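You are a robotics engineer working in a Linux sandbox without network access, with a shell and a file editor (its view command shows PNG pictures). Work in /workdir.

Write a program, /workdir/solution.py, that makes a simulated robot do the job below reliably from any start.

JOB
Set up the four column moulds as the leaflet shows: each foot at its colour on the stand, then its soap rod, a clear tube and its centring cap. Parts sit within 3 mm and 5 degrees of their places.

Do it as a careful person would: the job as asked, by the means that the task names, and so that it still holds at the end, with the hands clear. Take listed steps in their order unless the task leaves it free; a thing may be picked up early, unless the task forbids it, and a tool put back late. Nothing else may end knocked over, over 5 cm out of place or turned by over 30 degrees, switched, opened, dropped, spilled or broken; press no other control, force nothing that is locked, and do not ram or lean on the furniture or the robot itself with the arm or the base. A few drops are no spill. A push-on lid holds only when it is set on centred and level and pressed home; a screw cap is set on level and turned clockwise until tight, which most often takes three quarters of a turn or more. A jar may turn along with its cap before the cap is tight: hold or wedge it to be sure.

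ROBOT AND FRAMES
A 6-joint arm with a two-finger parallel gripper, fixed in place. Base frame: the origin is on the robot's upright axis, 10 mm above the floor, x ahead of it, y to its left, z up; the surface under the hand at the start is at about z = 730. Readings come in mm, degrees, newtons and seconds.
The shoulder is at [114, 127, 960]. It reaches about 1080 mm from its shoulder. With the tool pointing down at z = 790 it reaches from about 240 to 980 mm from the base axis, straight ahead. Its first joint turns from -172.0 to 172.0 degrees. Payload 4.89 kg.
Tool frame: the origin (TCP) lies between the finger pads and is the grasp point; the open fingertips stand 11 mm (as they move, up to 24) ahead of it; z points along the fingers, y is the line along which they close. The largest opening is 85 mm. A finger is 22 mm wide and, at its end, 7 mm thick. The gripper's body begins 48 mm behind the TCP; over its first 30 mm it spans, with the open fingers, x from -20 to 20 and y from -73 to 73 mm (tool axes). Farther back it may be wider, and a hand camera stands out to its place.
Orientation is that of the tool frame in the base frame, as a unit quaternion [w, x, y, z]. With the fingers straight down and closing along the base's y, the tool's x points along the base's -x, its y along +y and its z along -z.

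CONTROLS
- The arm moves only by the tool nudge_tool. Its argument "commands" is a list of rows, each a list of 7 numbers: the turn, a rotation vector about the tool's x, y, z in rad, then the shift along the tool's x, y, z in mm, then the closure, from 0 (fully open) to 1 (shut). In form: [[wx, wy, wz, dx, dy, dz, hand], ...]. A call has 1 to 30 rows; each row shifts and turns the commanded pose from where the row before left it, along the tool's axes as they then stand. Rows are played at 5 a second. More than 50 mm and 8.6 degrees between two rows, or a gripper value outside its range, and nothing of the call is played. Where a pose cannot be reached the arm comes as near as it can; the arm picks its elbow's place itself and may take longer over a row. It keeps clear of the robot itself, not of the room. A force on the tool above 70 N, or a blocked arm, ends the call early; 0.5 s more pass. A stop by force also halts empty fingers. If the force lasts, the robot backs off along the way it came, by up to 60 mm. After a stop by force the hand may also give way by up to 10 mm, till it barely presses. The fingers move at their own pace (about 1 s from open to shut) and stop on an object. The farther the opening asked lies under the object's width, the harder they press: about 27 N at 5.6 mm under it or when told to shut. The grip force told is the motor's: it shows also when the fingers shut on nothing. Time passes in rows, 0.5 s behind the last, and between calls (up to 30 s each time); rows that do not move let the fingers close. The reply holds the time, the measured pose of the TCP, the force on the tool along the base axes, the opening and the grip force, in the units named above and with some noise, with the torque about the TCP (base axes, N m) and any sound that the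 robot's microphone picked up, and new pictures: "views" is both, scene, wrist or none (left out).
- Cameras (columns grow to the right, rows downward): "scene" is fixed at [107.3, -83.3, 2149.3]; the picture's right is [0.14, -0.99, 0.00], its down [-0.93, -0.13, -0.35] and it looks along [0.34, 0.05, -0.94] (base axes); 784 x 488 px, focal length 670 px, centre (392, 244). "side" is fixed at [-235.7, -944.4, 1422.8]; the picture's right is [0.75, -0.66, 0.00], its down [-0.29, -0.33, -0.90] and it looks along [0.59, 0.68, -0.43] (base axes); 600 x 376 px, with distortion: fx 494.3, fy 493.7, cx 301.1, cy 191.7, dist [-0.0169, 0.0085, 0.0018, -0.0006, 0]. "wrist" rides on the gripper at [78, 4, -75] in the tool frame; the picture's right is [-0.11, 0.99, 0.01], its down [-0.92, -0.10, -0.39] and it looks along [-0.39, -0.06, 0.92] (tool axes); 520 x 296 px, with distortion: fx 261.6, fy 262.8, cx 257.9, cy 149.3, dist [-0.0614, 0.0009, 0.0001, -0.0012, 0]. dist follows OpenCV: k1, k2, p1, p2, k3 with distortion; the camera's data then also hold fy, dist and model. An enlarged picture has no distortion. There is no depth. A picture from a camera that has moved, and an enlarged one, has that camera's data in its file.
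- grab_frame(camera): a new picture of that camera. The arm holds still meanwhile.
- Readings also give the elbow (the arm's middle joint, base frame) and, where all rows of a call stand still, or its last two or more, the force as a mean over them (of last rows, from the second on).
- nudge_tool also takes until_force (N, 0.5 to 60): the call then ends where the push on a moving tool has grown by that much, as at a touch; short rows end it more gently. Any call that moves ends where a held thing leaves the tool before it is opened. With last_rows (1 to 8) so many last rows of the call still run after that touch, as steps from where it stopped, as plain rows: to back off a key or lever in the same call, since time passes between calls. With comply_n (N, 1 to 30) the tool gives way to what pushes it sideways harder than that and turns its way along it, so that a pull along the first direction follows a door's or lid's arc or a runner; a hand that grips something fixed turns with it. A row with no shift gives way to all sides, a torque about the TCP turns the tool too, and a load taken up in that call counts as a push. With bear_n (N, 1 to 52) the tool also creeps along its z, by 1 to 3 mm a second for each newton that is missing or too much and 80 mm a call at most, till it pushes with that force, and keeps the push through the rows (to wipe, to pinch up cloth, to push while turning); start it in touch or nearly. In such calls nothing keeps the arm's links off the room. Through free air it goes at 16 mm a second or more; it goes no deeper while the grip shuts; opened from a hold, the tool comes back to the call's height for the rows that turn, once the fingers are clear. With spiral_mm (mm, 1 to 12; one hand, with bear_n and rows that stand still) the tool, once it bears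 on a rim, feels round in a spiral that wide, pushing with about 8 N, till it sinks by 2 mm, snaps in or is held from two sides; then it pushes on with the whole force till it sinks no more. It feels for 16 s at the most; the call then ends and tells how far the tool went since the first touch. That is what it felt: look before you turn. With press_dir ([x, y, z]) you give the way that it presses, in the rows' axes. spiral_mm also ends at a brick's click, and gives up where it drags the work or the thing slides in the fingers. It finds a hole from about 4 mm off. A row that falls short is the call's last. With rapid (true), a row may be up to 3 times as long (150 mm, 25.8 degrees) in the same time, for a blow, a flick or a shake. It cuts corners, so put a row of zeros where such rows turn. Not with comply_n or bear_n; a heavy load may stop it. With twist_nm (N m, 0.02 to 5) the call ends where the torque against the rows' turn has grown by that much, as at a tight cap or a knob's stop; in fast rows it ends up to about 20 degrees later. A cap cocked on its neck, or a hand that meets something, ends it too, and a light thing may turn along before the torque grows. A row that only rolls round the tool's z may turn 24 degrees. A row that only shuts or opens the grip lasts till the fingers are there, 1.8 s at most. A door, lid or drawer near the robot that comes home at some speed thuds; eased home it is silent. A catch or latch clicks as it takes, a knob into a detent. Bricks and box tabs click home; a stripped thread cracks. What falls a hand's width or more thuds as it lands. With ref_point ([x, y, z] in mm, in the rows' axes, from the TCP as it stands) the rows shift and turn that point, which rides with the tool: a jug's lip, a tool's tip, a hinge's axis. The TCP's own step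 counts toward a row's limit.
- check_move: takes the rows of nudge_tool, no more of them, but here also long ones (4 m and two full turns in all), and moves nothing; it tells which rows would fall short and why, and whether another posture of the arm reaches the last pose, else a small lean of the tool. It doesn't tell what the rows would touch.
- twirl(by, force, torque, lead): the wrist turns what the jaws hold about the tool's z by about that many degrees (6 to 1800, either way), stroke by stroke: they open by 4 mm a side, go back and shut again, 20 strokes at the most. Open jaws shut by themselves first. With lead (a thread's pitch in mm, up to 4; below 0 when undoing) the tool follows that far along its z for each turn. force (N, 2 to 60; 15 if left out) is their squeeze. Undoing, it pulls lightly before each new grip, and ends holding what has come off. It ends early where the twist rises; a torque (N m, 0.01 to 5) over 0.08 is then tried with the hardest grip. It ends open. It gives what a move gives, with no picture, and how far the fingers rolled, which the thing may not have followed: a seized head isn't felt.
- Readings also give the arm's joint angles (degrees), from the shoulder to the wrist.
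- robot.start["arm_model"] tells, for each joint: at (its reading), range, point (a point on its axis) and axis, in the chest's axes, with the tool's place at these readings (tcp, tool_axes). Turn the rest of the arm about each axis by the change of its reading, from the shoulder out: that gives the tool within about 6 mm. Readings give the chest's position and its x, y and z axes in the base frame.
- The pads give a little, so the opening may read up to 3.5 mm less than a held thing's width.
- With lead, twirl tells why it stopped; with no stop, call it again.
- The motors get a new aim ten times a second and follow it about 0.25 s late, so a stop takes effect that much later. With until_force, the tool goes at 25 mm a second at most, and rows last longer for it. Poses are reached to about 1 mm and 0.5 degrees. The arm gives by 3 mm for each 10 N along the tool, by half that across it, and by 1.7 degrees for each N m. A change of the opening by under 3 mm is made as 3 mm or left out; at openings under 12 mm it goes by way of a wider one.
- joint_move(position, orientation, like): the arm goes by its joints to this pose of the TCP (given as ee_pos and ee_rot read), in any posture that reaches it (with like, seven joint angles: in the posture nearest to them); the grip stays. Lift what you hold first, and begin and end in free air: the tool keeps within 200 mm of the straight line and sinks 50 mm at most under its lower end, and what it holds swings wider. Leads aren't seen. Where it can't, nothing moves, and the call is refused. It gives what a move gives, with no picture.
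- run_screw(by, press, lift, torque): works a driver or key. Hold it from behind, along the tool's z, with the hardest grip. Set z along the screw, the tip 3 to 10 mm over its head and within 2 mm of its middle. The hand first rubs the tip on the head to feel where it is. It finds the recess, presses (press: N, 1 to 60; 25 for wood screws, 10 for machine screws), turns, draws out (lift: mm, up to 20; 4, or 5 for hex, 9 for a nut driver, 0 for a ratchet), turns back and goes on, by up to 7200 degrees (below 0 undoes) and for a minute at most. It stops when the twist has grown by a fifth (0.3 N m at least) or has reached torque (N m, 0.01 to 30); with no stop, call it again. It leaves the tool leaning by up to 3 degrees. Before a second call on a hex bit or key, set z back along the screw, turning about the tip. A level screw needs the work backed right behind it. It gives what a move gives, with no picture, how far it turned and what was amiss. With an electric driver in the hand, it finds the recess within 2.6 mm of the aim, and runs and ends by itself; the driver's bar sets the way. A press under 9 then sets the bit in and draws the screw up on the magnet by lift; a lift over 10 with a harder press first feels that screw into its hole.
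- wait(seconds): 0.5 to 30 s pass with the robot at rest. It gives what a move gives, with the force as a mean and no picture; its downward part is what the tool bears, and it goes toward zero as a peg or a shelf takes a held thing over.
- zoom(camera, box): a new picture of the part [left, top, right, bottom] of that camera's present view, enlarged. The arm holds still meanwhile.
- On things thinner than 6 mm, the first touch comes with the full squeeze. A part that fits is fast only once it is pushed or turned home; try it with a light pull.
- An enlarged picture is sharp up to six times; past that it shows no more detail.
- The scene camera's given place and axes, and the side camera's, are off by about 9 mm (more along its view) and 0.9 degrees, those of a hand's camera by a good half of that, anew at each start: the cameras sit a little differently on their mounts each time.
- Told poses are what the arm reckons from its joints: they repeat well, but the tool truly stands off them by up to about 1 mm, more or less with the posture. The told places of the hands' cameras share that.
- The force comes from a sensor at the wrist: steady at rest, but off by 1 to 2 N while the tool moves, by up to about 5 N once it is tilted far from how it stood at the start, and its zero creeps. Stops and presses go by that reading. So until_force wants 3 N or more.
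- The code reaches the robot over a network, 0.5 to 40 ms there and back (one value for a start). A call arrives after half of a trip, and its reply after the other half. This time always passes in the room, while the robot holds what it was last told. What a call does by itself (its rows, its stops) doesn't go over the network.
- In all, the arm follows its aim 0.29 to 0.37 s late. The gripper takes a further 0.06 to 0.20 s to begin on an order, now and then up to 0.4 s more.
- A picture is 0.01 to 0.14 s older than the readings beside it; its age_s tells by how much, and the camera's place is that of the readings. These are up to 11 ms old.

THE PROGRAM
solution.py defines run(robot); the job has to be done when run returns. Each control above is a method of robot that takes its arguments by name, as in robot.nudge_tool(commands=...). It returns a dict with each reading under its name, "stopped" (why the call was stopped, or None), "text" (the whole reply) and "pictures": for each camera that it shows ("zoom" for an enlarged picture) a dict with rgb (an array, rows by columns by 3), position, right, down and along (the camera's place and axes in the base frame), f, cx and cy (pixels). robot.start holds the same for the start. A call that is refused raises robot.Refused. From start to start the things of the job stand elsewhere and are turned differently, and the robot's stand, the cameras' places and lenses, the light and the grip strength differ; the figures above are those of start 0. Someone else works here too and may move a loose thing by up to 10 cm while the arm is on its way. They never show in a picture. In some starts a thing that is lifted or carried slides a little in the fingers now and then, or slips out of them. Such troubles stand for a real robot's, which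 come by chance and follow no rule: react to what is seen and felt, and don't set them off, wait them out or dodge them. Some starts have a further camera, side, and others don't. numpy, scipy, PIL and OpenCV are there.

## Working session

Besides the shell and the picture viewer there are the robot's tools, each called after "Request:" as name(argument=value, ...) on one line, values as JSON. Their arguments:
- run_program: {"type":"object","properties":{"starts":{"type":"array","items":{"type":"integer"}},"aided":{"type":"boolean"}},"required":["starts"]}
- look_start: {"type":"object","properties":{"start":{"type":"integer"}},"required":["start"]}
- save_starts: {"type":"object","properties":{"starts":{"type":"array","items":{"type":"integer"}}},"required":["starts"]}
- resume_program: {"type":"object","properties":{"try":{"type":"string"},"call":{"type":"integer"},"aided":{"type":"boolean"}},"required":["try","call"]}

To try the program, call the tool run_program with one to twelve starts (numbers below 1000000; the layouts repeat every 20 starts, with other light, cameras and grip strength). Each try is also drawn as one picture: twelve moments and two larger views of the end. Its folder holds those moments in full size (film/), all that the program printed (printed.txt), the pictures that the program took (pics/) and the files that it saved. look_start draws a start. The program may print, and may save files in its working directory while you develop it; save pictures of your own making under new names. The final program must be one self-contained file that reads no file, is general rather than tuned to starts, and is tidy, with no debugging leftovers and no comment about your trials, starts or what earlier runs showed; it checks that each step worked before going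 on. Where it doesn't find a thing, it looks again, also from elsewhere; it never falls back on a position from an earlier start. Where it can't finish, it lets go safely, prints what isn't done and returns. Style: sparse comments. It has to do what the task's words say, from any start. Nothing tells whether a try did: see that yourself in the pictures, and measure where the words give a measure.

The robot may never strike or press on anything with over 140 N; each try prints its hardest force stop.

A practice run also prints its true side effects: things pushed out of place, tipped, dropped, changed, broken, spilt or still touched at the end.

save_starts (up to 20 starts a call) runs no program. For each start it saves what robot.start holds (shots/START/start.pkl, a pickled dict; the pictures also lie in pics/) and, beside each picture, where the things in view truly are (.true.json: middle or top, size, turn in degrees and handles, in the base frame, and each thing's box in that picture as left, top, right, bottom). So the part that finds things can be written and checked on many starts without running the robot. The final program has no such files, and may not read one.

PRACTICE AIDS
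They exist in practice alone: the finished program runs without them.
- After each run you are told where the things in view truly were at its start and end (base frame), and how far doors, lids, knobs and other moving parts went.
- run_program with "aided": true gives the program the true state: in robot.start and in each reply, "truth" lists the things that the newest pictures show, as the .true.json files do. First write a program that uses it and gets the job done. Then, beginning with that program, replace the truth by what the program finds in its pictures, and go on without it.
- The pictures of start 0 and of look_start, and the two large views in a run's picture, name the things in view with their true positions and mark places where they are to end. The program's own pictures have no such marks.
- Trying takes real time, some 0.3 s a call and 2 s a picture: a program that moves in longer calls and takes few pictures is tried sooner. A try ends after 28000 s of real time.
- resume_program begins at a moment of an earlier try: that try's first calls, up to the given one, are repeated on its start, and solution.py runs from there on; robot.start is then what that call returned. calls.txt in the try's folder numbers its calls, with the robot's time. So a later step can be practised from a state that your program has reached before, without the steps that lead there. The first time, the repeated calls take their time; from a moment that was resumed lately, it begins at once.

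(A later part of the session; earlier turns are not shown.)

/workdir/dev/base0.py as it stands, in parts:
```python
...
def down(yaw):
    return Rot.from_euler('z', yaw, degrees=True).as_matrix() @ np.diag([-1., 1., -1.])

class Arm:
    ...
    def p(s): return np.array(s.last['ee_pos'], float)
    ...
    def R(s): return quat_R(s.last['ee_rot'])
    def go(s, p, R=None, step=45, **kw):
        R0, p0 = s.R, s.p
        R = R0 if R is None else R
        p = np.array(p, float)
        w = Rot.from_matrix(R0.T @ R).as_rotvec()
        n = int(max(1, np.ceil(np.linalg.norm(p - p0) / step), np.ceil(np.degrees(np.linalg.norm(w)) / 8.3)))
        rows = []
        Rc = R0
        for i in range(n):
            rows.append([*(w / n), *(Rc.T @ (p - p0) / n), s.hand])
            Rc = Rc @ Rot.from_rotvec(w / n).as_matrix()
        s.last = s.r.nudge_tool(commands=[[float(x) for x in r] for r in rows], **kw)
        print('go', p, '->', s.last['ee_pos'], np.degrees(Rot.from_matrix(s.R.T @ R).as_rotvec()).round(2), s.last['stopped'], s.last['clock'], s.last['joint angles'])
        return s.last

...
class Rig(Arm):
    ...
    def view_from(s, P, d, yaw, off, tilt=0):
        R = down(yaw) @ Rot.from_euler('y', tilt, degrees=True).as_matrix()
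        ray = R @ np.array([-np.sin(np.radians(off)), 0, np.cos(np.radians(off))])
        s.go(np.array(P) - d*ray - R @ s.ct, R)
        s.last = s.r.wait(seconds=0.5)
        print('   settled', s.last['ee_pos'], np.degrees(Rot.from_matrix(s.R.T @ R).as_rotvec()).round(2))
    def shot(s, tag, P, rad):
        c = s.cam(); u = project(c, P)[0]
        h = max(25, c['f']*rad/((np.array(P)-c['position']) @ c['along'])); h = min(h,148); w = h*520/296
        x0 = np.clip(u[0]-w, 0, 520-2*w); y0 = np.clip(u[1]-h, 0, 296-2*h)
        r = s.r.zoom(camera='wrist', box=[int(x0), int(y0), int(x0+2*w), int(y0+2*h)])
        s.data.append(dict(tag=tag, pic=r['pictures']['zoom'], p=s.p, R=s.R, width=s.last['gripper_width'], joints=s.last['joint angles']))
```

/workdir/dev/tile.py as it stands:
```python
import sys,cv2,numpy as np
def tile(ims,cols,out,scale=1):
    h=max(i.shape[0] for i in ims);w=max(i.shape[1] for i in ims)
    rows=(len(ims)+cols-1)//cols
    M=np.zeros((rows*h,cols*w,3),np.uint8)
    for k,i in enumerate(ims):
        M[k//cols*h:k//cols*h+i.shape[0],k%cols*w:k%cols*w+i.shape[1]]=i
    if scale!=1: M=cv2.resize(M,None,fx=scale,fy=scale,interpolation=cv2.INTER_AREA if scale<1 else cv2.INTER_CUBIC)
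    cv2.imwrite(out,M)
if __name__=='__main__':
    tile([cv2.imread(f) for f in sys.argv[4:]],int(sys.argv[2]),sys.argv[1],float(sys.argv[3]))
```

View /workdir/my/t.png

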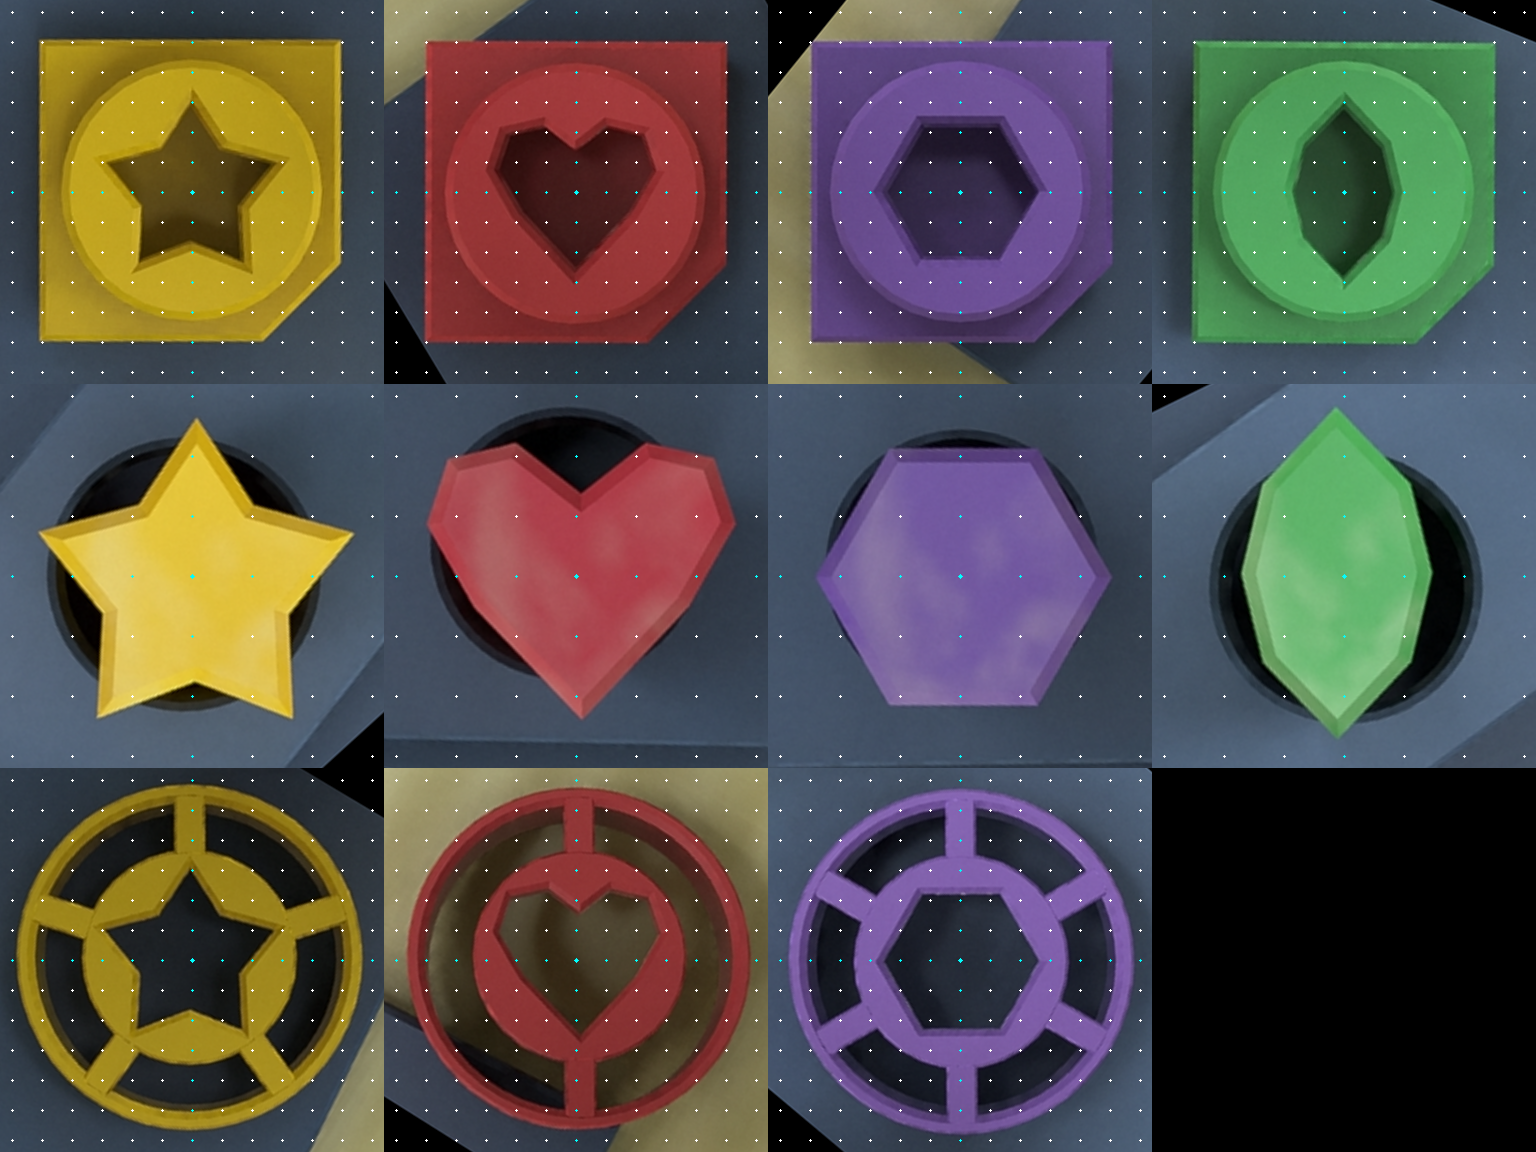

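View /workdir/my/t2.png

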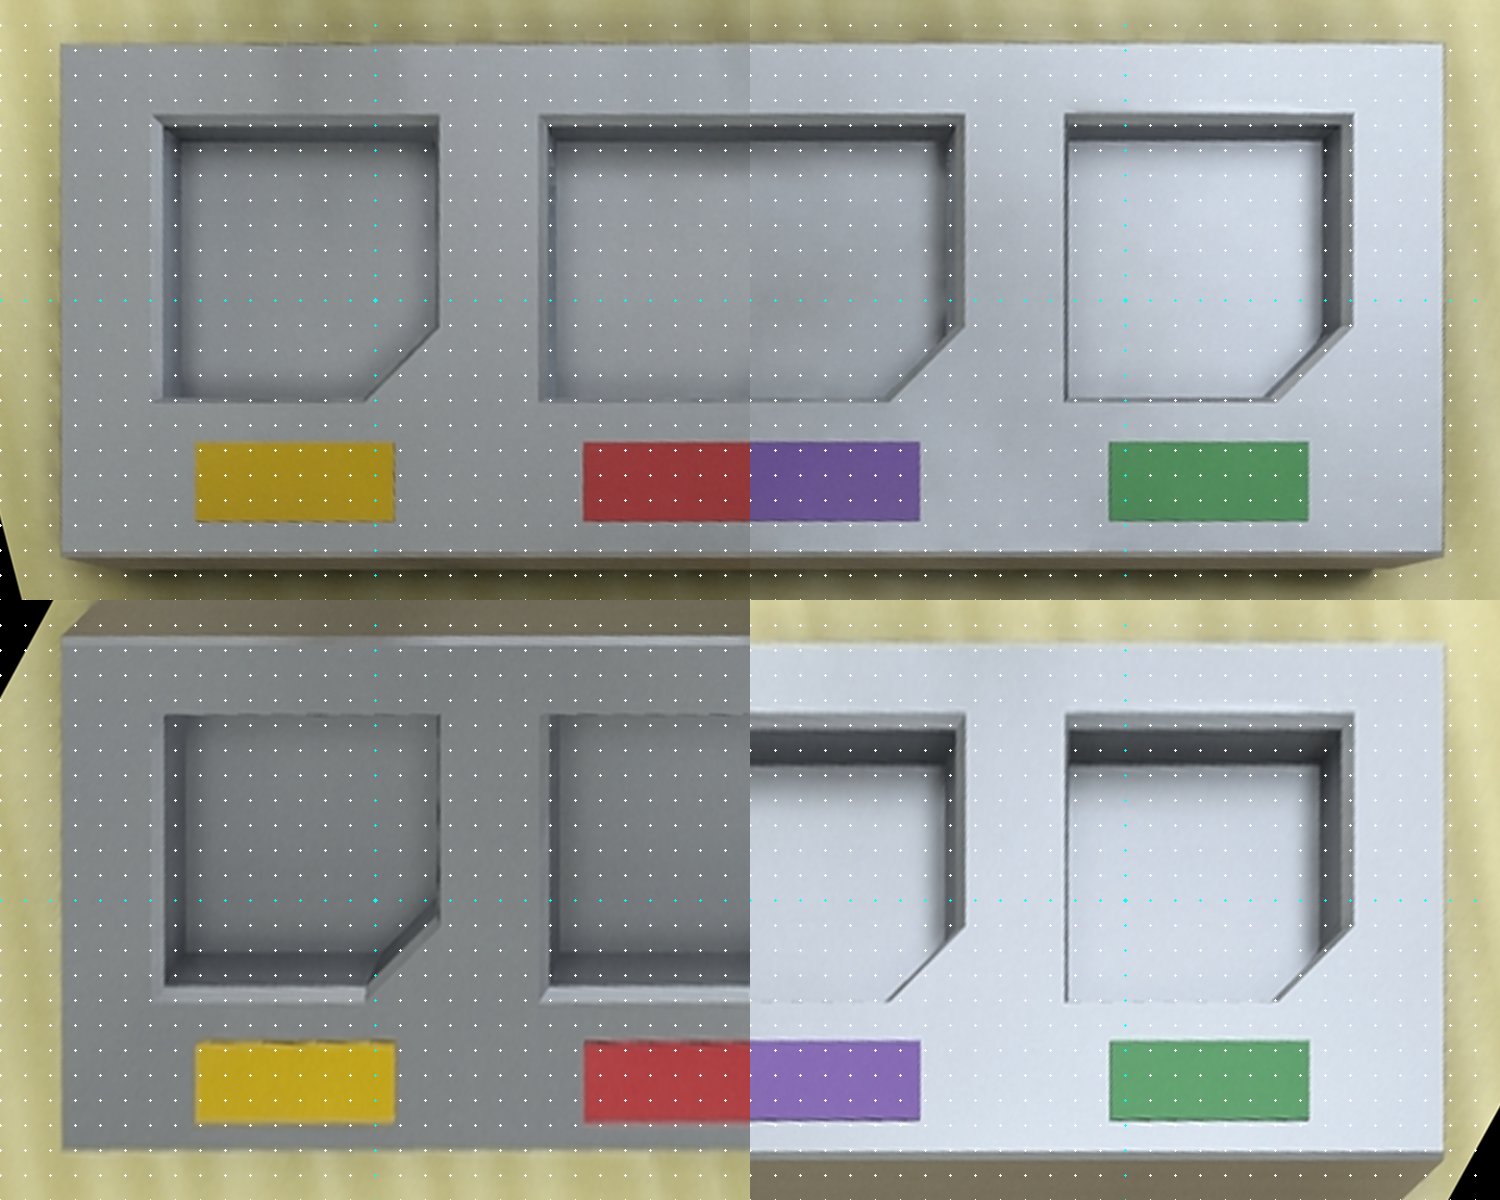

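```bash
cd /workdir
sed -i "s/^        print('go', p/        if VERB: print('go', p/; s/^        print('   settled'/        if VERB: print('   settled'/" dev/base0.py; echo "VERB=False" >> dev/base0.py
cat dev/base0.py > solution.py; cat >> solution.py <<'EOF'
def run(robot):
    a = Rig(robot)
    T = {}
    for t in robot.start['truth']: T[t['name']] = t
    def show(tag):
        r=a.last; print(tag, r['ee_pos'], np.degrees(Rot.from_matrix(a.R@down(0).T).as_rotvec()).round(2), r['wrist_force'], r['moment'], r['gripper_width'], r['grasp_force'], r['stopped'], r['clock'], [ (k,v) for k,v in r.items() if 'sound' in k or 'heard' in k])
    def tr(name):
        for t in robot.grab_frame(camera='wrist')['truth']:
            if t['name']==name and np.linalg.norm(np.array(t['centre'][:2])-a.p[:2])<40: print('    ',t)
    def grip(w):
        a.hand=float(np.clip(1-w/85.3,0,1)); a.last=robot.nudge_tool(commands=[[0,0,0,0,0,0,a.hand]]); show('grip')
    a.go([450,-100,950], down(0)); show('a')
    for i in range(3):
        a.last=robot.nudge_tool(commands=[[0]*7]); show('zero')
    for i in range(4):
        a.last=robot.nudge_tool(commands=[[0,0,0,0,.25,0,0]]); show('dy.25')
    for i in range(3):
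        a.last=robot.nudge_tool(commands=[[0,.0035,0,0,0,0,0]]); show('ry.2')
    for i in range(3):
        a.go([450,-100,950], down(0)); show('fix')
    yw=161.97
    seat=np.array([481,-247,0])+Rot.from_euler('z',yw,degrees=True).apply([-1.5*77.59+.6,8.4,0])
    for name,w,zg,zs,gy in (('yellow mould foot',43.4,786+10,744+10+34+10,90),('yellow soap star rod',25,863+2,744+20+108+2,144),('clear mould tube',51,842,744+30+90,90),('yellow centring cap',58,768+6,744+30+90+5+6,90)):
        t=T[name]; c=np.array(t['centre']); y0=t['yaw']+gy if 'tube' not in name else 0
        y0=(y0+180)%360-180; y1=(yw+gy+180)%360-180
        a.go([*c[:2],980],down(y0)); grip(w+16); a.go([*c[:2],zg+30],down(y0)); a.go([*c[:2],zg+30],down(y0)); a.shot('hover '+name,[*c[:2],t['foot_top_z'][1]-10],45)
        a.go([*c[:2],zg],down(y0),until_force=8); show('down'); grip(w-7); tr(name)
        a.go([*c[:2],980],down(y0)); show('up'); tr(name)
        a.go([*seat[:2],1000],down(y1)); h=110 if 'tube' in name else 45
        a.go([*seat[:2],zs+h],down(y1)); a.go([*seat[:2],zs+h],down(y1)); show('over'); tr(name)
        a.shot('held '+name,a.p-[0,0,35],55)
        a.go([*seat[:2],zs-10],down(y1),step=5,until_force=8); show('in'); print(a.last['text'][-200:]); tr(name)
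        a.last=robot.wait(seconds=.5); show('w')
        a.shot('in '+name,a.p-[0,0,35],55)
        a.go(a.p-[0,0,6],None,step=1,until_force=12); show('press'); tr(name)
        grip(w+12); a.go([*seat[:2],950],down(y1)); tr(name)
        a.shot('done '+name,[*seat[:2],zs-15],45)
    pickle.dump((a.data, robot.start), open('data.pkl','wb'))
EOF
```

```text
(no output)
```

Request:
run_program(starts=[8], aided=true)

```text
start 8: the program crashed; ended at 52 s after 55 calls; force stops 0; side effects: none; picture: runs/004_start8/film.png
truly, at the start (base frame, mm): column mould stand middle [481.0, -247.0, 755.0], turned 162.0 degrees; yellow mould foot middle [549.0, 60.0, 769.0], turned -96.0 degrees; yellow soap star rod middle [389.0, -411.0, 809.0], turned -53.0 degrees; clear mould tube middle [314.0, -509.0, 797.0], turned 76.0 degrees; yellow centring cap middle [386.0, 177.0, 760.0], turned -160.0 degrees; red mould foot middle [379.0, 97.0, 769.0], turned 48.0 degrees; red soap heart rod middle [550.0, -417.0, 809.0], turned 0.0 degrees; clear mould tube middle [384.0, -496.0, 797.0], turned 6.0 degrees; red centring cap middle [672.0, 225.0, 757.0], turned 21.0 degrees; purple mould foot middle [644.0, 11.0, 769.0], turned 118.0 degrees; purple soap hexagon rod middle [308.0, -410.0, 809.0], turned -2.0 degrees; clear mould tube middle [479.0, -504.0, 797.0], turned -118.0 degrees; purple centring cap middle [541.0, 149.0, 760.0], turned 29.0 degrees; green mould foot middle [466.0, 82.0, 769.0], turned -169.0 degrees; green soap leaf rod middle [468.0, -413.0, 809.0], turned 143.0 degrees; clear mould tube middle [582.0, -521.0, 797.0], turned -75.0 degrees
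truly, at the end (base frame, mm): column mould stand middle [481.0, -247.0, 755.0], turned 162.0 degrees; yellow mould foot middle [589.0, -291.0, 774.0], turned 162.0 degrees; yellow soap star rod middle [389.0, -411.0, 809.0], turned -53.0 degrees; clear mould tube middle [314.0, -509.0, 797.0], turned 76.0 degrees; yellow centring cap middle [386.0, 177.0, 760.0], turned -160.0 degrees; red mould foot middle [379.0, 97.0, 769.0], turned 48.0 degrees; red soap heart rod middle [550.0, -417.0, 809.0], turned 0.0 degrees; clear mould tube middle [384.0, -496.0, 797.0], turned 6.0 degrees; red centring cap middle [672.0, 225.0, 757.0], turned 21.0 degrees; purple mould foot middle [644.0, 11.0, 769.0], turned 118.0 degrees; purple soap hexagon rod middle [308.0, -410.0, 809.0], turned -2.0 degrees; clear mould tube middle [479.0, -504.0, 797.0], turned -118.0 degrees; purple centring cap middle [541.0, 149.0, 760.0], turned 29.0 degrees; green mould foot middle [466.0, 82.0, 769.0], turned -169.0 degrees; green soap leaf rod middle [468.0, -413.0, 809.0], turned 143.0 degrees; clear mould tube middle [582.0, -521.0, 797.0], turned -75.0 degrees
[2.0, 2.1, -1.1] [0.07, -0.03, -0.09] 44.1 39.3 None 35.1 []
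press [589.4, -290.0, 801.4] [  -0.     -0.   -107.98] [1.6, 3.3, 2.9] [0.09, -0.04, -0.08] 44.1 38.7 None 36.9 []
     {'name': 'yellow mould foot', 'centre': [589.0, -291.0, 774.0], 'size': [54.0, 54.0, 34.0], 'yaw': 162.0, 'tilt': 0, 'foot_top_z': [757.0, 791.0]}
grip [589.3, -290.0, 801.3] [  -0.     -0.   -107.98] [0.2, -0.5, 0.5] [0.06, 0.04, 0.01] 55.7 0.1 None 38.6 []
     {'name': 'yellow mould foot', 'centre': [589.0, -291.0, 774.0], 'size': [54.0, 54.0, 34.0], 'yaw': 162.0, 'tilt': 0, 'foot_top_z': [757.0, 791.0]}
grip [427.2, -388.7, 974.2] [  0.    -0.28 123.54] [0.7, -0.5, 0.4] [0.08, 0.1, 0.0] 40.3 0.0 None 45.2 []
down [422.7, -391.8, 968.1] [ -0.14  -0.98 122.61] [0.7, -0.2, 0.8] [0.04, 0.11, 0.0] 40.3 0.0 None 47.7 []
grip [422.6, -391.8, 968.1] [ -0.14  -0.98 122.61] [0.8, -0.4, 0.7] [0.06, 0.12, 0.01] 17.7 0.0 None 48.9 []
     {'name': 'yellow soap star rod', 'centre': [389.0, -411.0, 809.0], 'size': [27.0, 25.0, 108.0], 'yaw': -53.0, 'tilt': 0, 'foot_top_z': [755.0, 863.0]}
up [421.0, -391.9, 969.4] [ -0.14  -0.98 122.61] [0.9, -0.2, 0.6] [0.02, 0.12, 0.0] 17.7 0.0 None 49.7 []
     {'name': 'yellow soap star rod', 'centre': [389.0, -411.0, 809.0], 'size': [27.0, 25.0, 108.0], 'yaw': -53.0, 'tilt': 0, 'foot_top_z': [755.0, 863.0]}
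over [419.7, -393.5, 968.1] [ -0.7  -1.4 122.1] [0.6, -0.4, 0.5] [0.06, 0.09, 0.01] 17.7 0.2 None 52.2 []
     {'name': 'yellow soap star rod', 'centre': [389.0, -411.0, 809.0], 'size': [27.0, 25.0, 108.0], 'yaw': -53.0, 'tilt': 0, 'foot_top_z': [755.0, 863.0]}
Traceback (most recent call last):
  File "solution.py", line 97, in run
    a.go([*seat[:2],zs-10],down(y1),step=5,until_force=8); show('in'); print(a.last['text'][-200:]); tr(name)
    ~~~~^^^^^^^^^^^^^^^^^^^^^^^^^^^^^^^^^^^^^^^^^^^^^^^^^
  File "solution.py", line 29, in go
    s.last = s.r.nudge_tool(commands=[[float(x) for x in r] for r in rows], **kw)
             ~~~~~~~~~~~~~~^^^^^^^^^^^^^^^^^^^^^^^^^^^^^^^^^^^^^^^^^^^^^^^^^^^^^^
Refused: the rows must be a list of 1 to 30 entries
```

```bash
cd /workdir; grep -v "^chest\|^elbow\|^joints" runs/004_start8/printed.txt | sed "s/'size'[^]]*], //; s/'name': //" | head -68; cp runs/004_start8/data.pkl dev/e8.pkl;  python3 -c "
import pickle,sys
sys.path.insert(0,'dev')
from tile import tile
D,_=pickle.load(open('dev/e8.pkl','rb'))
tile([d['pic']['rgb'][:,:,::-1] for d in D],4,f'my/t.png',.75)
"
```

```text
a [450.4, -100.0, 950.1] [-0.11  0.    0.  ] [0.0, -0.6, 0.6] [0.09, 0.0, 0.0] 85.3 0.1 None 2.8 []
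zero [450.4, -100.7, 949.8] [0. 0. 0.] [0.0, -0.3, 0.5] [0.04, -0.01, -0.01] 85.3 0.0 None 3.6 []
zero [450.4, -100.7, 949.8] [0. 0. 0.] [0.0, -0.7, 0.3] [0.09, -0.02, 0.0] 85.3 0.0 None 4.4 []
zero [450.4, -100.7, 949.8] [0. 0. 0.] [0.0, -0.6, 0.4] [0.08, 0.0, -0.01] 85.3 0.1 None 5.2 []
dy.25 [450.4, -100.7, 949.8] [0. 0. 0.] [0.2, -0.8, 0.5] [0.1, 0.02, 0.0] 85.3 0.0 None 6.0 []
dy.25 [450.4, -100.7, 949.8] [0. 0. 0.] [0.0, -0.5, 0.5] [0.07, 0.0, -0.01] 85.3 0.1 None 6.9 []
dy.25 [450.4, -100.7, 949.8] [0. 0. 0.] [-0.1, -0.7, 0.6] [0.09, -0.02, 0.0] 85.3 0.0 None 7.7 []
dy.25 [450.0, -99.1, 949.9] [0. 0. 0.] [0.2, -1.1, 0.3] [0.14, 0.03, 0.0] 85.3 0.0 None 8.5 []
ry.2 [450.0, -99.1, 949.9] [0. 0. 0.] [0.1, -0.8, 0.1] [0.1, 0.01, 0.0] 85.3 0.0 None 9.3 []
ry.2 [450.0, -99.1, 949.9] [0. 0. 0.] [0.3, -0.8, 0.3] [0.11, 0.04, 0.0] 85.3 0.1 None 10.1 []
ry.2 [450.1, -99.2, 950.0] [-0.23  0.69  0.  ] [0.0, -0.7, 0.4] [0.11, 0.0, 0.0] 85.3 0.2 None 10.9 []
fix [450.3, -100.1, 949.8] [0. 0. 0.] [0.6, -0.3, 0.3] [0.04, 0.09, 0.0] 85.3 0.0 None 11.7 []
fix [450.3, -100.2, 949.9] [0. 0. 0.] [0.5, -0.5, 0.3] [0.05, 0.09, 0.0] 85.3 0.1 None 12.5 []
fix [450.3, -100.2, 949.9] [0. 0. 0.] [0.5, -0.6, 0.4] [0.08, 0.07, 0.0] 85.3 0.0 None 13.3 []
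grip [547.7, 60.0, 980.3] [ 0.46  0.11 -5.96] [0.1, 0.1, 0.1] [-0.01, 0.02, 0.01] 59.2 0.1 None 16.5 []
down [548.6, 60.3, 796.1] [ 0.    0.23 -5.96] [-0.1, -0.5, 0.7] [0.07, 0.0, 0.0] 59.2 0.0 None 20.6 []
grip [548.1, 59.4, 796.4] [ 0.34 -0.11 -5.96] [-0.1, 0.0, 0.6] [0.0, 0.01, 0.01] 44.1 38.5 None 22.4 []
     {'yellow mould foot', 'centre': [549.0, 59.0, 769.0], 'yaw': -96.0, 'tilt': 0, 'foot_top_z': [752.0, 786.0]}
up [549.7, 61.2, 980.1] [ 0.    0.11 -5.84] [0.0, 0.0, -0.5] [0.0, 0.01, -0.03] 44.1 39.5 None 24.0 []
     {'yellow mould foot', 'centre': [550.0, 61.0, 953.0], 'yaw': -96.0, 'tilt': 0, 'foot_top_z': [936.0, 971.0]}
over [588.6, -290.8, 843.6] [  -0.27   -0.   -108.23] [0.4, -0.3, -0.3] [0.04, 0.08, 0.0] 44.1 38.8 None 31.4 []
     {'yellow mould foot', 'centre': [588.0, -292.0, 817.0], 'yaw': 162.0, 'tilt': 1, 'foot_top_z': [799.0, 834.0]}
in [589.3, -290.1, 806.4] [  -0.      0.13 -107.82] [1.7, 1.9, -1.5] [0.09, -0.08, -0.09] 44.1 39.3 stopped in row 11: the force on the tool changed by as much as was asked; the commanded pose now lies on the row's line, as far along as the tool got 34.0 []
[1.0, 0.0, 0.0], [0.0, 1.0, 0.0], [0.0, 0.0, 1.0]]
stopped in row 11: the force on the tool changed by as much as was asked; the commanded pose now lies on the row's line, as far along as the tool got
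     {'yellow mould foot', 'centre': [589.0, -291.0, 779.0], 'yaw': 162.0, 'tilt': 0, 'foot_top_z': [762.0, 797.0]}
w [589.3, -290.1, 806.4] [  -0.      0.13 -107.82] [2.0, 2.1, -1.1] [0.07, -0.03, -0.09] 44.1 39.3 None 35.1 []
press [589.4, -290.0, 801.4] [  -0.     -0.   -107.98] [1.6, 3.3, 2.9] [0.09, -0.04, -0.08] 44.1 38.7 None 36.9 []
     {'yellow mould foot', 'centre': [589.0, -291.0, 774.0], 'yaw': 162.0, 'tilt': 0, 'foot_top_z': [757.0, 791.0]}
grip [589.3, -290.0, 801.3] [  -0.     -0.   -107.98] [0.2, -0.5, 0.5] [0.06, 0.04, 0.01] 55.7 0.1 None 38.6 []
     {'yellow mould foot', 'centre': [589.0, -291.0, 774.0], 'yaw': 162.0, 'tilt': 0, 'foot_top_z': [757.0, 791.0]}
grip [427.2, -388.7, 974.2] [  0.    -0.28 123.54] [0.7, -0.5, 0.4] [0.08, 0.1, 0.0] 40.3 0.0 None 45.2 []
down [422.7, -391.8, 968.1] [ -0.14  -0.98 122.61] [0.7, -0.2, 0.8] [0.04, 0.11, 0.0] 40.3 0.0 None 47.7 []
grip [422.6, -391.8, 968.1] [ -0.14  -0.98 122.61] [0.8, -0.4, 0.7] [0.06, 0.12, 0.01] 17.7 0.0 None 48.9 []
     {'yellow soap star rod', 'centre': [389.0, -411.0, 809.0], 'yaw': -53.0, 'tilt': 0, 'foot_top_z': [755.0, 863.0]}
up [421.0, -391.9, 969.4] [ -0.14  -0.98 122.61] [0.9, -0.2, 0.6] [0.02, 0.12, 0.0] 17.7 0.0 None 49.7 []
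     {'yellow soap star rod', 'centre': [389.0, -411.0, 809.0], 'yaw': -53.0, 'tilt': 0, 'foot_top_z': [755.0, 863.0]}
over [419.7, -393.5, 968.1] [ -0.7  -1.4 122.1] [0.6, -0.4, 0.5] [0.06, 0.09, 0.01] 17.7 0.2 None 52.2 []
     {'yellow soap star rod', 'centre': [389.0, -411.0, 809.0], 'yaw': -53.0, 'tilt': 0, 'foot_top_z': [755.0, 863.0]}
Traceback (most recent call last):
  File "solution.py", line 97, in run
    a.go([*seat[:2],zs-10],down(y1),step=5,until_force=8); show('in'); print(a.last['text'][-200:]); tr(name)
    ~~~~^^^^^^^^^^^^^^^^^^^^^^^^^^^^^^^^^^^^^^^^^^^^^^^^^
  File "solution.py", line 29, in go
    s.last = s.r.nudge_tool(commands=[[float(x) for x in r] for r in rows], **kw)
             ~~~~~~~~~~~~~~^^^^^^^^^^^^^^^^^^^^^^^^^^^^^^^^^^^^^^^^^^^^^^^^^^^^^^
Refused: the rows must be a list of 1 to 30 entriescp: cannot stat 'runs/004_start8/data.pkl': No such file or directory
Traceback (most recent call last):
  File "<string>", line 5, in <module>
    D,_=pickle.load(open('dev/e8.pkl','rb'))
                    ~~~~^^^^^^^^^^^^^^^^^^^
FileNotFoundError: [Errno 2] No such file or directory: 'dev/e8.pkl'
```

View /workdir/my/t.png

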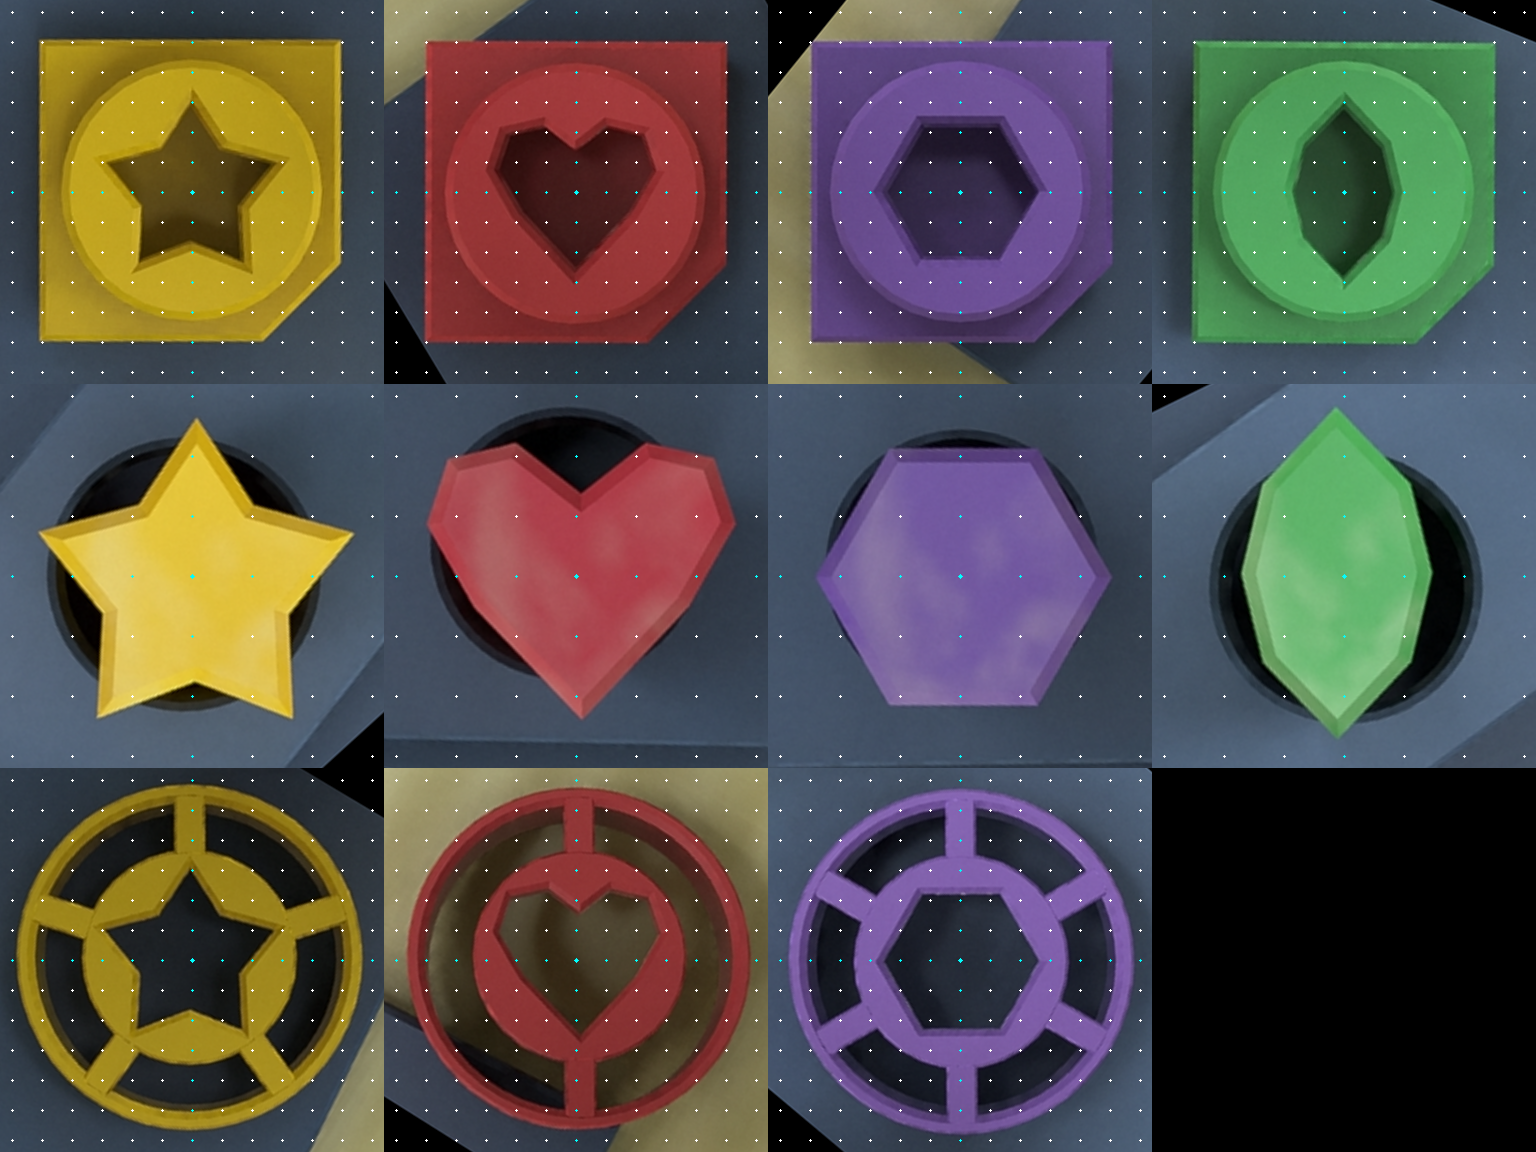

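```bash
cd /workdir
python3 -c "
import json,pickle,numpy as np
for i in range(20):
    th={}
    for c in ('scene','wrist','side'):
        for t in json.load(open(f'shots/{i}/pics/000_{c}.true.json'))['things']:
            th[(t['name'],tuple(t['centre']))]=t
    P=np.array([t['centre'] for t in th.values()]); N=[t['name'] for t in th.values()]
    r=np.hypot(P[:,0]-60,P[:,1]); k=r.argmax()
    d=np.linalg.norm(P[1:,None,:2]-P[None,1:,:2],axis=2)+np.eye(len(P)-1)*999; a,b=np.unravel_index(d.argmin(),d.shape)
    print(i,len(th),'x',P[:,0].min(),P[:,0].max(),'y',P[:,1].min(),P[:,1].max(),'r',r.min().round(),r.max().round(),N[k],'planar',(np.sqrt(r.max()**2-134**2)-100).round(),'| gap',d.min().round(),N[a+1],N[b+1])
"
python3 - <<'EOF'
import re
s=open('/workdir/dev/base0.py').read()
s=s.replace("""        n = int(max(1,""","""        if np.linalg.norm(w) > 1 and abs(w[2]) > .99*np.linalg.norm(w):
            q1 = lambda p: np.degrees(np.arctan2(p[1], p[0]-60) - np.arcsin(134/np.hypot(p[0]-60, p[1])))
            q7 = s.last['joint angles'][6] + np.degrees(w[2]) + q1(p) - q1(p0)
            if abs(q7) > 180: w = w*(1-2*np.pi/np.linalg.norm(w))
        n = int(max(1,""")
s=s.replace("        s.last = s.r.nudge_tool(commands=[[float(x) for x in r] for r in rows], **kw)","""        for i in range(0,n,30):
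            s.last = s.r.nudge_tool(commands=[[float(x) for x in r] for r in rows[i:i+30]], **kw)
            if s.last['stopped']: break""")
open('/workdir/dev/base0.py','w').write(s)
t=open('/workdir/solution.py').read(); t=t[t.index('def run'):]
t=t[:t.index("    for i in range(3):\n        a.last=robot.nudge_tool(commands=[[0]*7])")]+t[t.index("    yw=161.97"):]
t=t.replace("print(a.last['text'][-200:]); ","").replace("a.go(a.p-[0,0,6],None,step=1,until_force=12); show('press'); tr(name)","""for k in range(2):
            a.go(a.p-[0,0,20],None,step=2,until_force=10); show('press'); tr(name)""").replace("grip(w+12); a.go","a.go(a.p+[0,0,.1]); grip(w+12); a.go").replace("a.go([*c[:2],980],down(y0)); grip","a.go([*c[:2],980],down(y0)); a.go([*c[:2],980],down(y0)); grip")
open('/workdir/solution.py','w').write(s+t)
EOF
```

```text
0 16 x 470.0 751.0 y -388.0 285.0 r 462.0 764.0 clear mould tube planar 652.0 | gap 55.0 red soap heart rod clear mould tube
1 16 x 473.0 793.0 y -508.0 236.0 r 450.0 822.0 clear mould tube planar 711.0 | gap 68.0 purple mould foot purple centring cap
2 16 x 351.0 721.0 y -471.0 327.0 r 347.0 812.0 clear mould tube planar 701.0 | gap 74.0 yellow soap star rod green soap leaf rod
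3 16 x 519.0 819.0 y -550.0 226.0 r 475.0 863.0 clear mould tube planar 753.0 | gap 64.0 red soap heart rod clear mould tube
4 16 x 439.0 861.0 y -398.0 374.0 r 486.0 894.0 clear mould tube planar 784.0 | gap 70.0 clear mould tube green soap leaf rod
5 16 x 330.0 605.0 y -385.0 327.0 r 350.0 640.0 clear mould tube planar 526.0 | gap 64.0 clear mould tube green soap leaf rod
6 16 x 334.0 713.0 y -371.0 401.0 r 383.0 735.0 clear mould tube planar 623.0 | gap 76.0 yellow soap star rod purple soap hexagon rod
7 16 x 382.0 767.0 y -492.0 236.0 r 378.0 840.0 clear mould tube planar 729.0 | gap 76.0 yellow soap star rod purple soap hexagon rod
8 16 x 308.0 672.0 y -521.0 225.0 r 333.0 738.0 clear mould tube planar 625.0 | gap 71.0 clear mould tube clear mould tube
9 16 x 462.0 812.0 y -409.0 369.0 r 452.0 837.0 clear mould tube planar 726.0 | gap 73.0 yellow soap star rod green soap leaf rod
10 16 x 454.0 773.0 y -481.0 229.0 r 426.0 782.0 clear mould tube planar 671.0 | gap 71.0 clear mould tube clear mould tube
11 16 x 460.0 733.0 y -477.0 238.0 r 416.0 798.0 clear mould tube planar 687.0 | gap 66.0 clear mould tube clear mould tube
12 16 x 482.0 786.0 y -464.0 325.0 r 495.0 781.0 red centring cap planar 670.0 | gap 53.0 clear mould tube purple soap hexagon rod
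13 16 x 397.0 750.0 y -498.0 229.0 r 351.0 832.0 clear mould tube planar 721.0 | gap 70.0 yellow soap star rod clear mould tube
14 16 x 347.0 836.0 y -374.0 418.0 r 418.0 800.0 clear mould tube planar 689.0 | gap 68.0 yellow soap star rod clear mould tube
15 16 x 333.0 622.0 y -541.0 159.0 r 317.0 735.0 clear mould tube planar 623.0 | gap 64.0 clear mould tube clear mould tube
16 16 x 458.0 892.0 y -499.0 252.0 r 430.0 932.0 clear mould tube planar 822.0 | gap 67.0 clear mould tube clear mould tube
17 16 x 500.0 800.0 y -519.0 234.0 r 486.0 856.0 clear mould tube planar 746.0 | gap 56.0 clear mould tube purple soap hexagon rod
18 16 x 468.0 777.0 y -401.0 357.0 r 443.0 756.0 red soap heart rod planar 644.0 | gap 73.0 yellow soap star rod clear mould tube
19 16 x 361.0 655.0 y -473.0 245.0 r 385.0 712.0 clear mould tube planar 599.0 | gap 69.0 yellow centring cap purple centring cap
```

Request:
run_program(starts=[8], aided=true)

```text
start 8: the program ran to its end; ended at 117 s after 117 calls; force stops 0; side effects: none; picture: runs/005_start8/film.png
truly, at the start (base frame, mm): column mould stand middle [481.0, -247.0, 755.0], turned 162.0 degrees; yellow mould foot middle [549.0, 60.0, 769.0], turned -96.0 degrees; yellow soap star rod middle [389.0, -411.0, 809.0], turned -53.0 degrees; clear mould tube middle [314.0, -509.0, 797.0], turned 76.0 degrees; yellow centring cap middle [386.0, 177.0, 760.0], turned -160.0 degrees; red mould foot middle [379.0, 97.0, 769.0], turned 48.0 degrees; red soap heart rod middle [550.0, -417.0, 809.0], turned 0.0 degrees; clear mould tube middle [384.0, -496.0, 797.0], turned 6.0 degrees; red centring cap middle [672.0, 225.0, 757.0], turned 21.0 degrees; purple mould foot middle [644.0, 11.0, 769.0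], turned 118.0 degrees; purple soap hexagon rod middle [308.0, -410.0, 809.0], turned -2.0 degrees; clear mould tube middle [479.0, -504.0, 797.0], turned -118.0 degrees; purple centring cap middle [541.0, 149.0, 760.0], turned 29.0 degrees; green mould foot middle [466.0, 82.0, 769.0], turned -169.0 degrees; green soap leaf rod middle [468.0, -413.0, 809.0], turned 143.0 degrees; clear mould tube middle [582.0, -521.0, 797.0], turned -75.0 degrees
truly, at the end (base frame, mm): column mould stand middle [481.0, -247.0, 755.0], turned 162.0 degrees; yellow mould foot middle [589.0, -291.0, 774.0], turned 162.0 degrees; yellow soap star rod middle [588.0, -292.0, 831.0], turned 162.0 degrees; clear mould tube middle [314.0, -509.0, 797.0], turned 76.0 degrees; yellow centring cap middle [588.0, -291.0, 865.0], turned 162.0 degrees; red mould foot middle [379.0, 97.0, 769.0], turned 48.0 degrees; red soap heart rod middle [550.0, -417.0, 809.0], turned 0.0 degrees; clear mould tube middle [384.0, -496.0, 797.0], turned 6.0 degrees; red centring cap middle [672.0, 225.0, 757.0], turned 21.0 degrees; purple mould foot middle [644.0, 11.0, 769.0], turned 118.0 degrees; purple soap hexagon rod middle [308.0, -410.0, 809.0], turned -2.0 degrees; clear mould tube middle [479.0, -504.0, 797.0], turned -118.0 degrees; purple centring cap middle [541.0, 149.0, 760.0], turned 29.0 degrees; green mould foot middle [466.0, 82.0, 769.0], turned -169.0 degrees; green soap leaf rod middle [468.0, -413.0, 809.0], turned 143.0 degrees; clear mould tube middle [588.0, -291.0, 822.0], turned 176.0 degrees
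1, 177.3, 773.3] [ -0.12   0.12 -69.89] [0.8, -0.3, 0.8] [0.04, 0.11, 0.01] 74.5 0.0 None 98.9 []
grip [385.9, 177.1, 773.5] [ -0.12   0.12 -69.89] [0.3, -0.3, 0.4] [0.06, 0.05, 0.0] 58.0 29.5 None 100.9 []
     {'name': 'yellow centring cap', 'centre': [386.0, 176.0, 760.0], 'size': [58.0, 58.0, 16.0], 'yaw': -160.0, 'tilt': 0, 'foot_top_z': [752.0, 768.0]}
up [385.1, 177.1, 979.8] [ -0.12   0.12 -69.89] [0.1, 0.0, 0.0] [0.0, 0.02, -0.02] 58.0 29.5 None 102.5 []
     {'name': 'yellow centring cap', 'centre': [385.0, 176.0, 966.0], 'size': [58.0, 58.0, 16.0], 'yaw': -160.0, 'tilt': 0, 'foot_top_z': [958.0, 974.0]}
over [588.5, -291.3, 920.3] [  -0.8     0.4  -107.91] [0.3, -0.2, 0.2] [0.04, 0.06, -0.01] 58.0 29.6 None 107.5 []
     {'name': 'yellow centring cap', 'centre': [588.0, -292.0, 907.0], 'size': [58.0, 58.0, 16.0], 'yaw': 162.0, 'tilt': 1, 'foot_top_z': [899.0, 916.0]}
in [588.3, -290.8, 878.6] [  -0.      0.13 -107.98] [0.7, -0.3, 1.9] [0.06, 0.1, 0.0] 58.0 29.7 stopped in row 12: the force on the tool changed by as much as was asked; the commanded pose now lies on the row's line, as far along as the tool got 110.4 []
     {'name': 'yellow centring cap', 'centre': [588.0, -291.0, 865.0], 'size': [58.0, 58.0, 16.0], 'yaw': 162.0, 'tilt': 0, 'foot_top_z': [857.0, 873.0]}
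w [588.4, -290.8, 878.6] [  -0.      0.13 -107.98] [0.6, -0.3, 1.0] [0.05, 0.1, 0.0] 58.0 29.6 None 111.4 []
press [588.4, -290.8, 878.6] [   0.13   -0.   -107.98] [0.7, -0.7, 1.6] [0.09, 0.11, 0.01] 58.0 29.7 stopped in row 4: the force on the tool changed by as much as was asked; the commanded pose now lies on the row's line, as far along as the tool got 112.8 []
     {'name': 'yellow centring cap', 'centre': [588.0, -291.0, 865.0], 'size': [58.0, 58.0, 16.0], 'yaw': 162.0, 'tilt': 0, 'foot_top_z': [857.0, 873.0]}
press [588.4, -290.9, 878.6] [  -0.      0.13 -107.98] [0.7, -0.6, 0.5] [0.09, 0.1, 0.0] 58.0 29.6 stopped in row 4: the force on the tool changed by as much as was asked; the commanded pose now lies on the row's line, as far along as the tool got 114.1 []
     {'name': 'yellow centring cap', 'centre': [588.0, -292.0, 865.0], 'size': [58.0, 58.0, 16.0], 'yaw': 162.0, 'tilt': 0, 'foot_top_z': [857.0, 873.0]}
grip [588.4, -290.9, 878.6] [   0.13   -0.4  -107.82] [0.3, -0.5, 0.3] [0.06, 0.04, 0.01] 69.6 0.0 None 116.1 []
     {'name': 'yellow centring cap', 'centre': [588.0, -291.0, 865.0], 'size': [58.0, 58.0, 16.0], 'yaw': 162.0, 'tilt': 0, 'foot_top_z': [857.0, 873.0]}
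```

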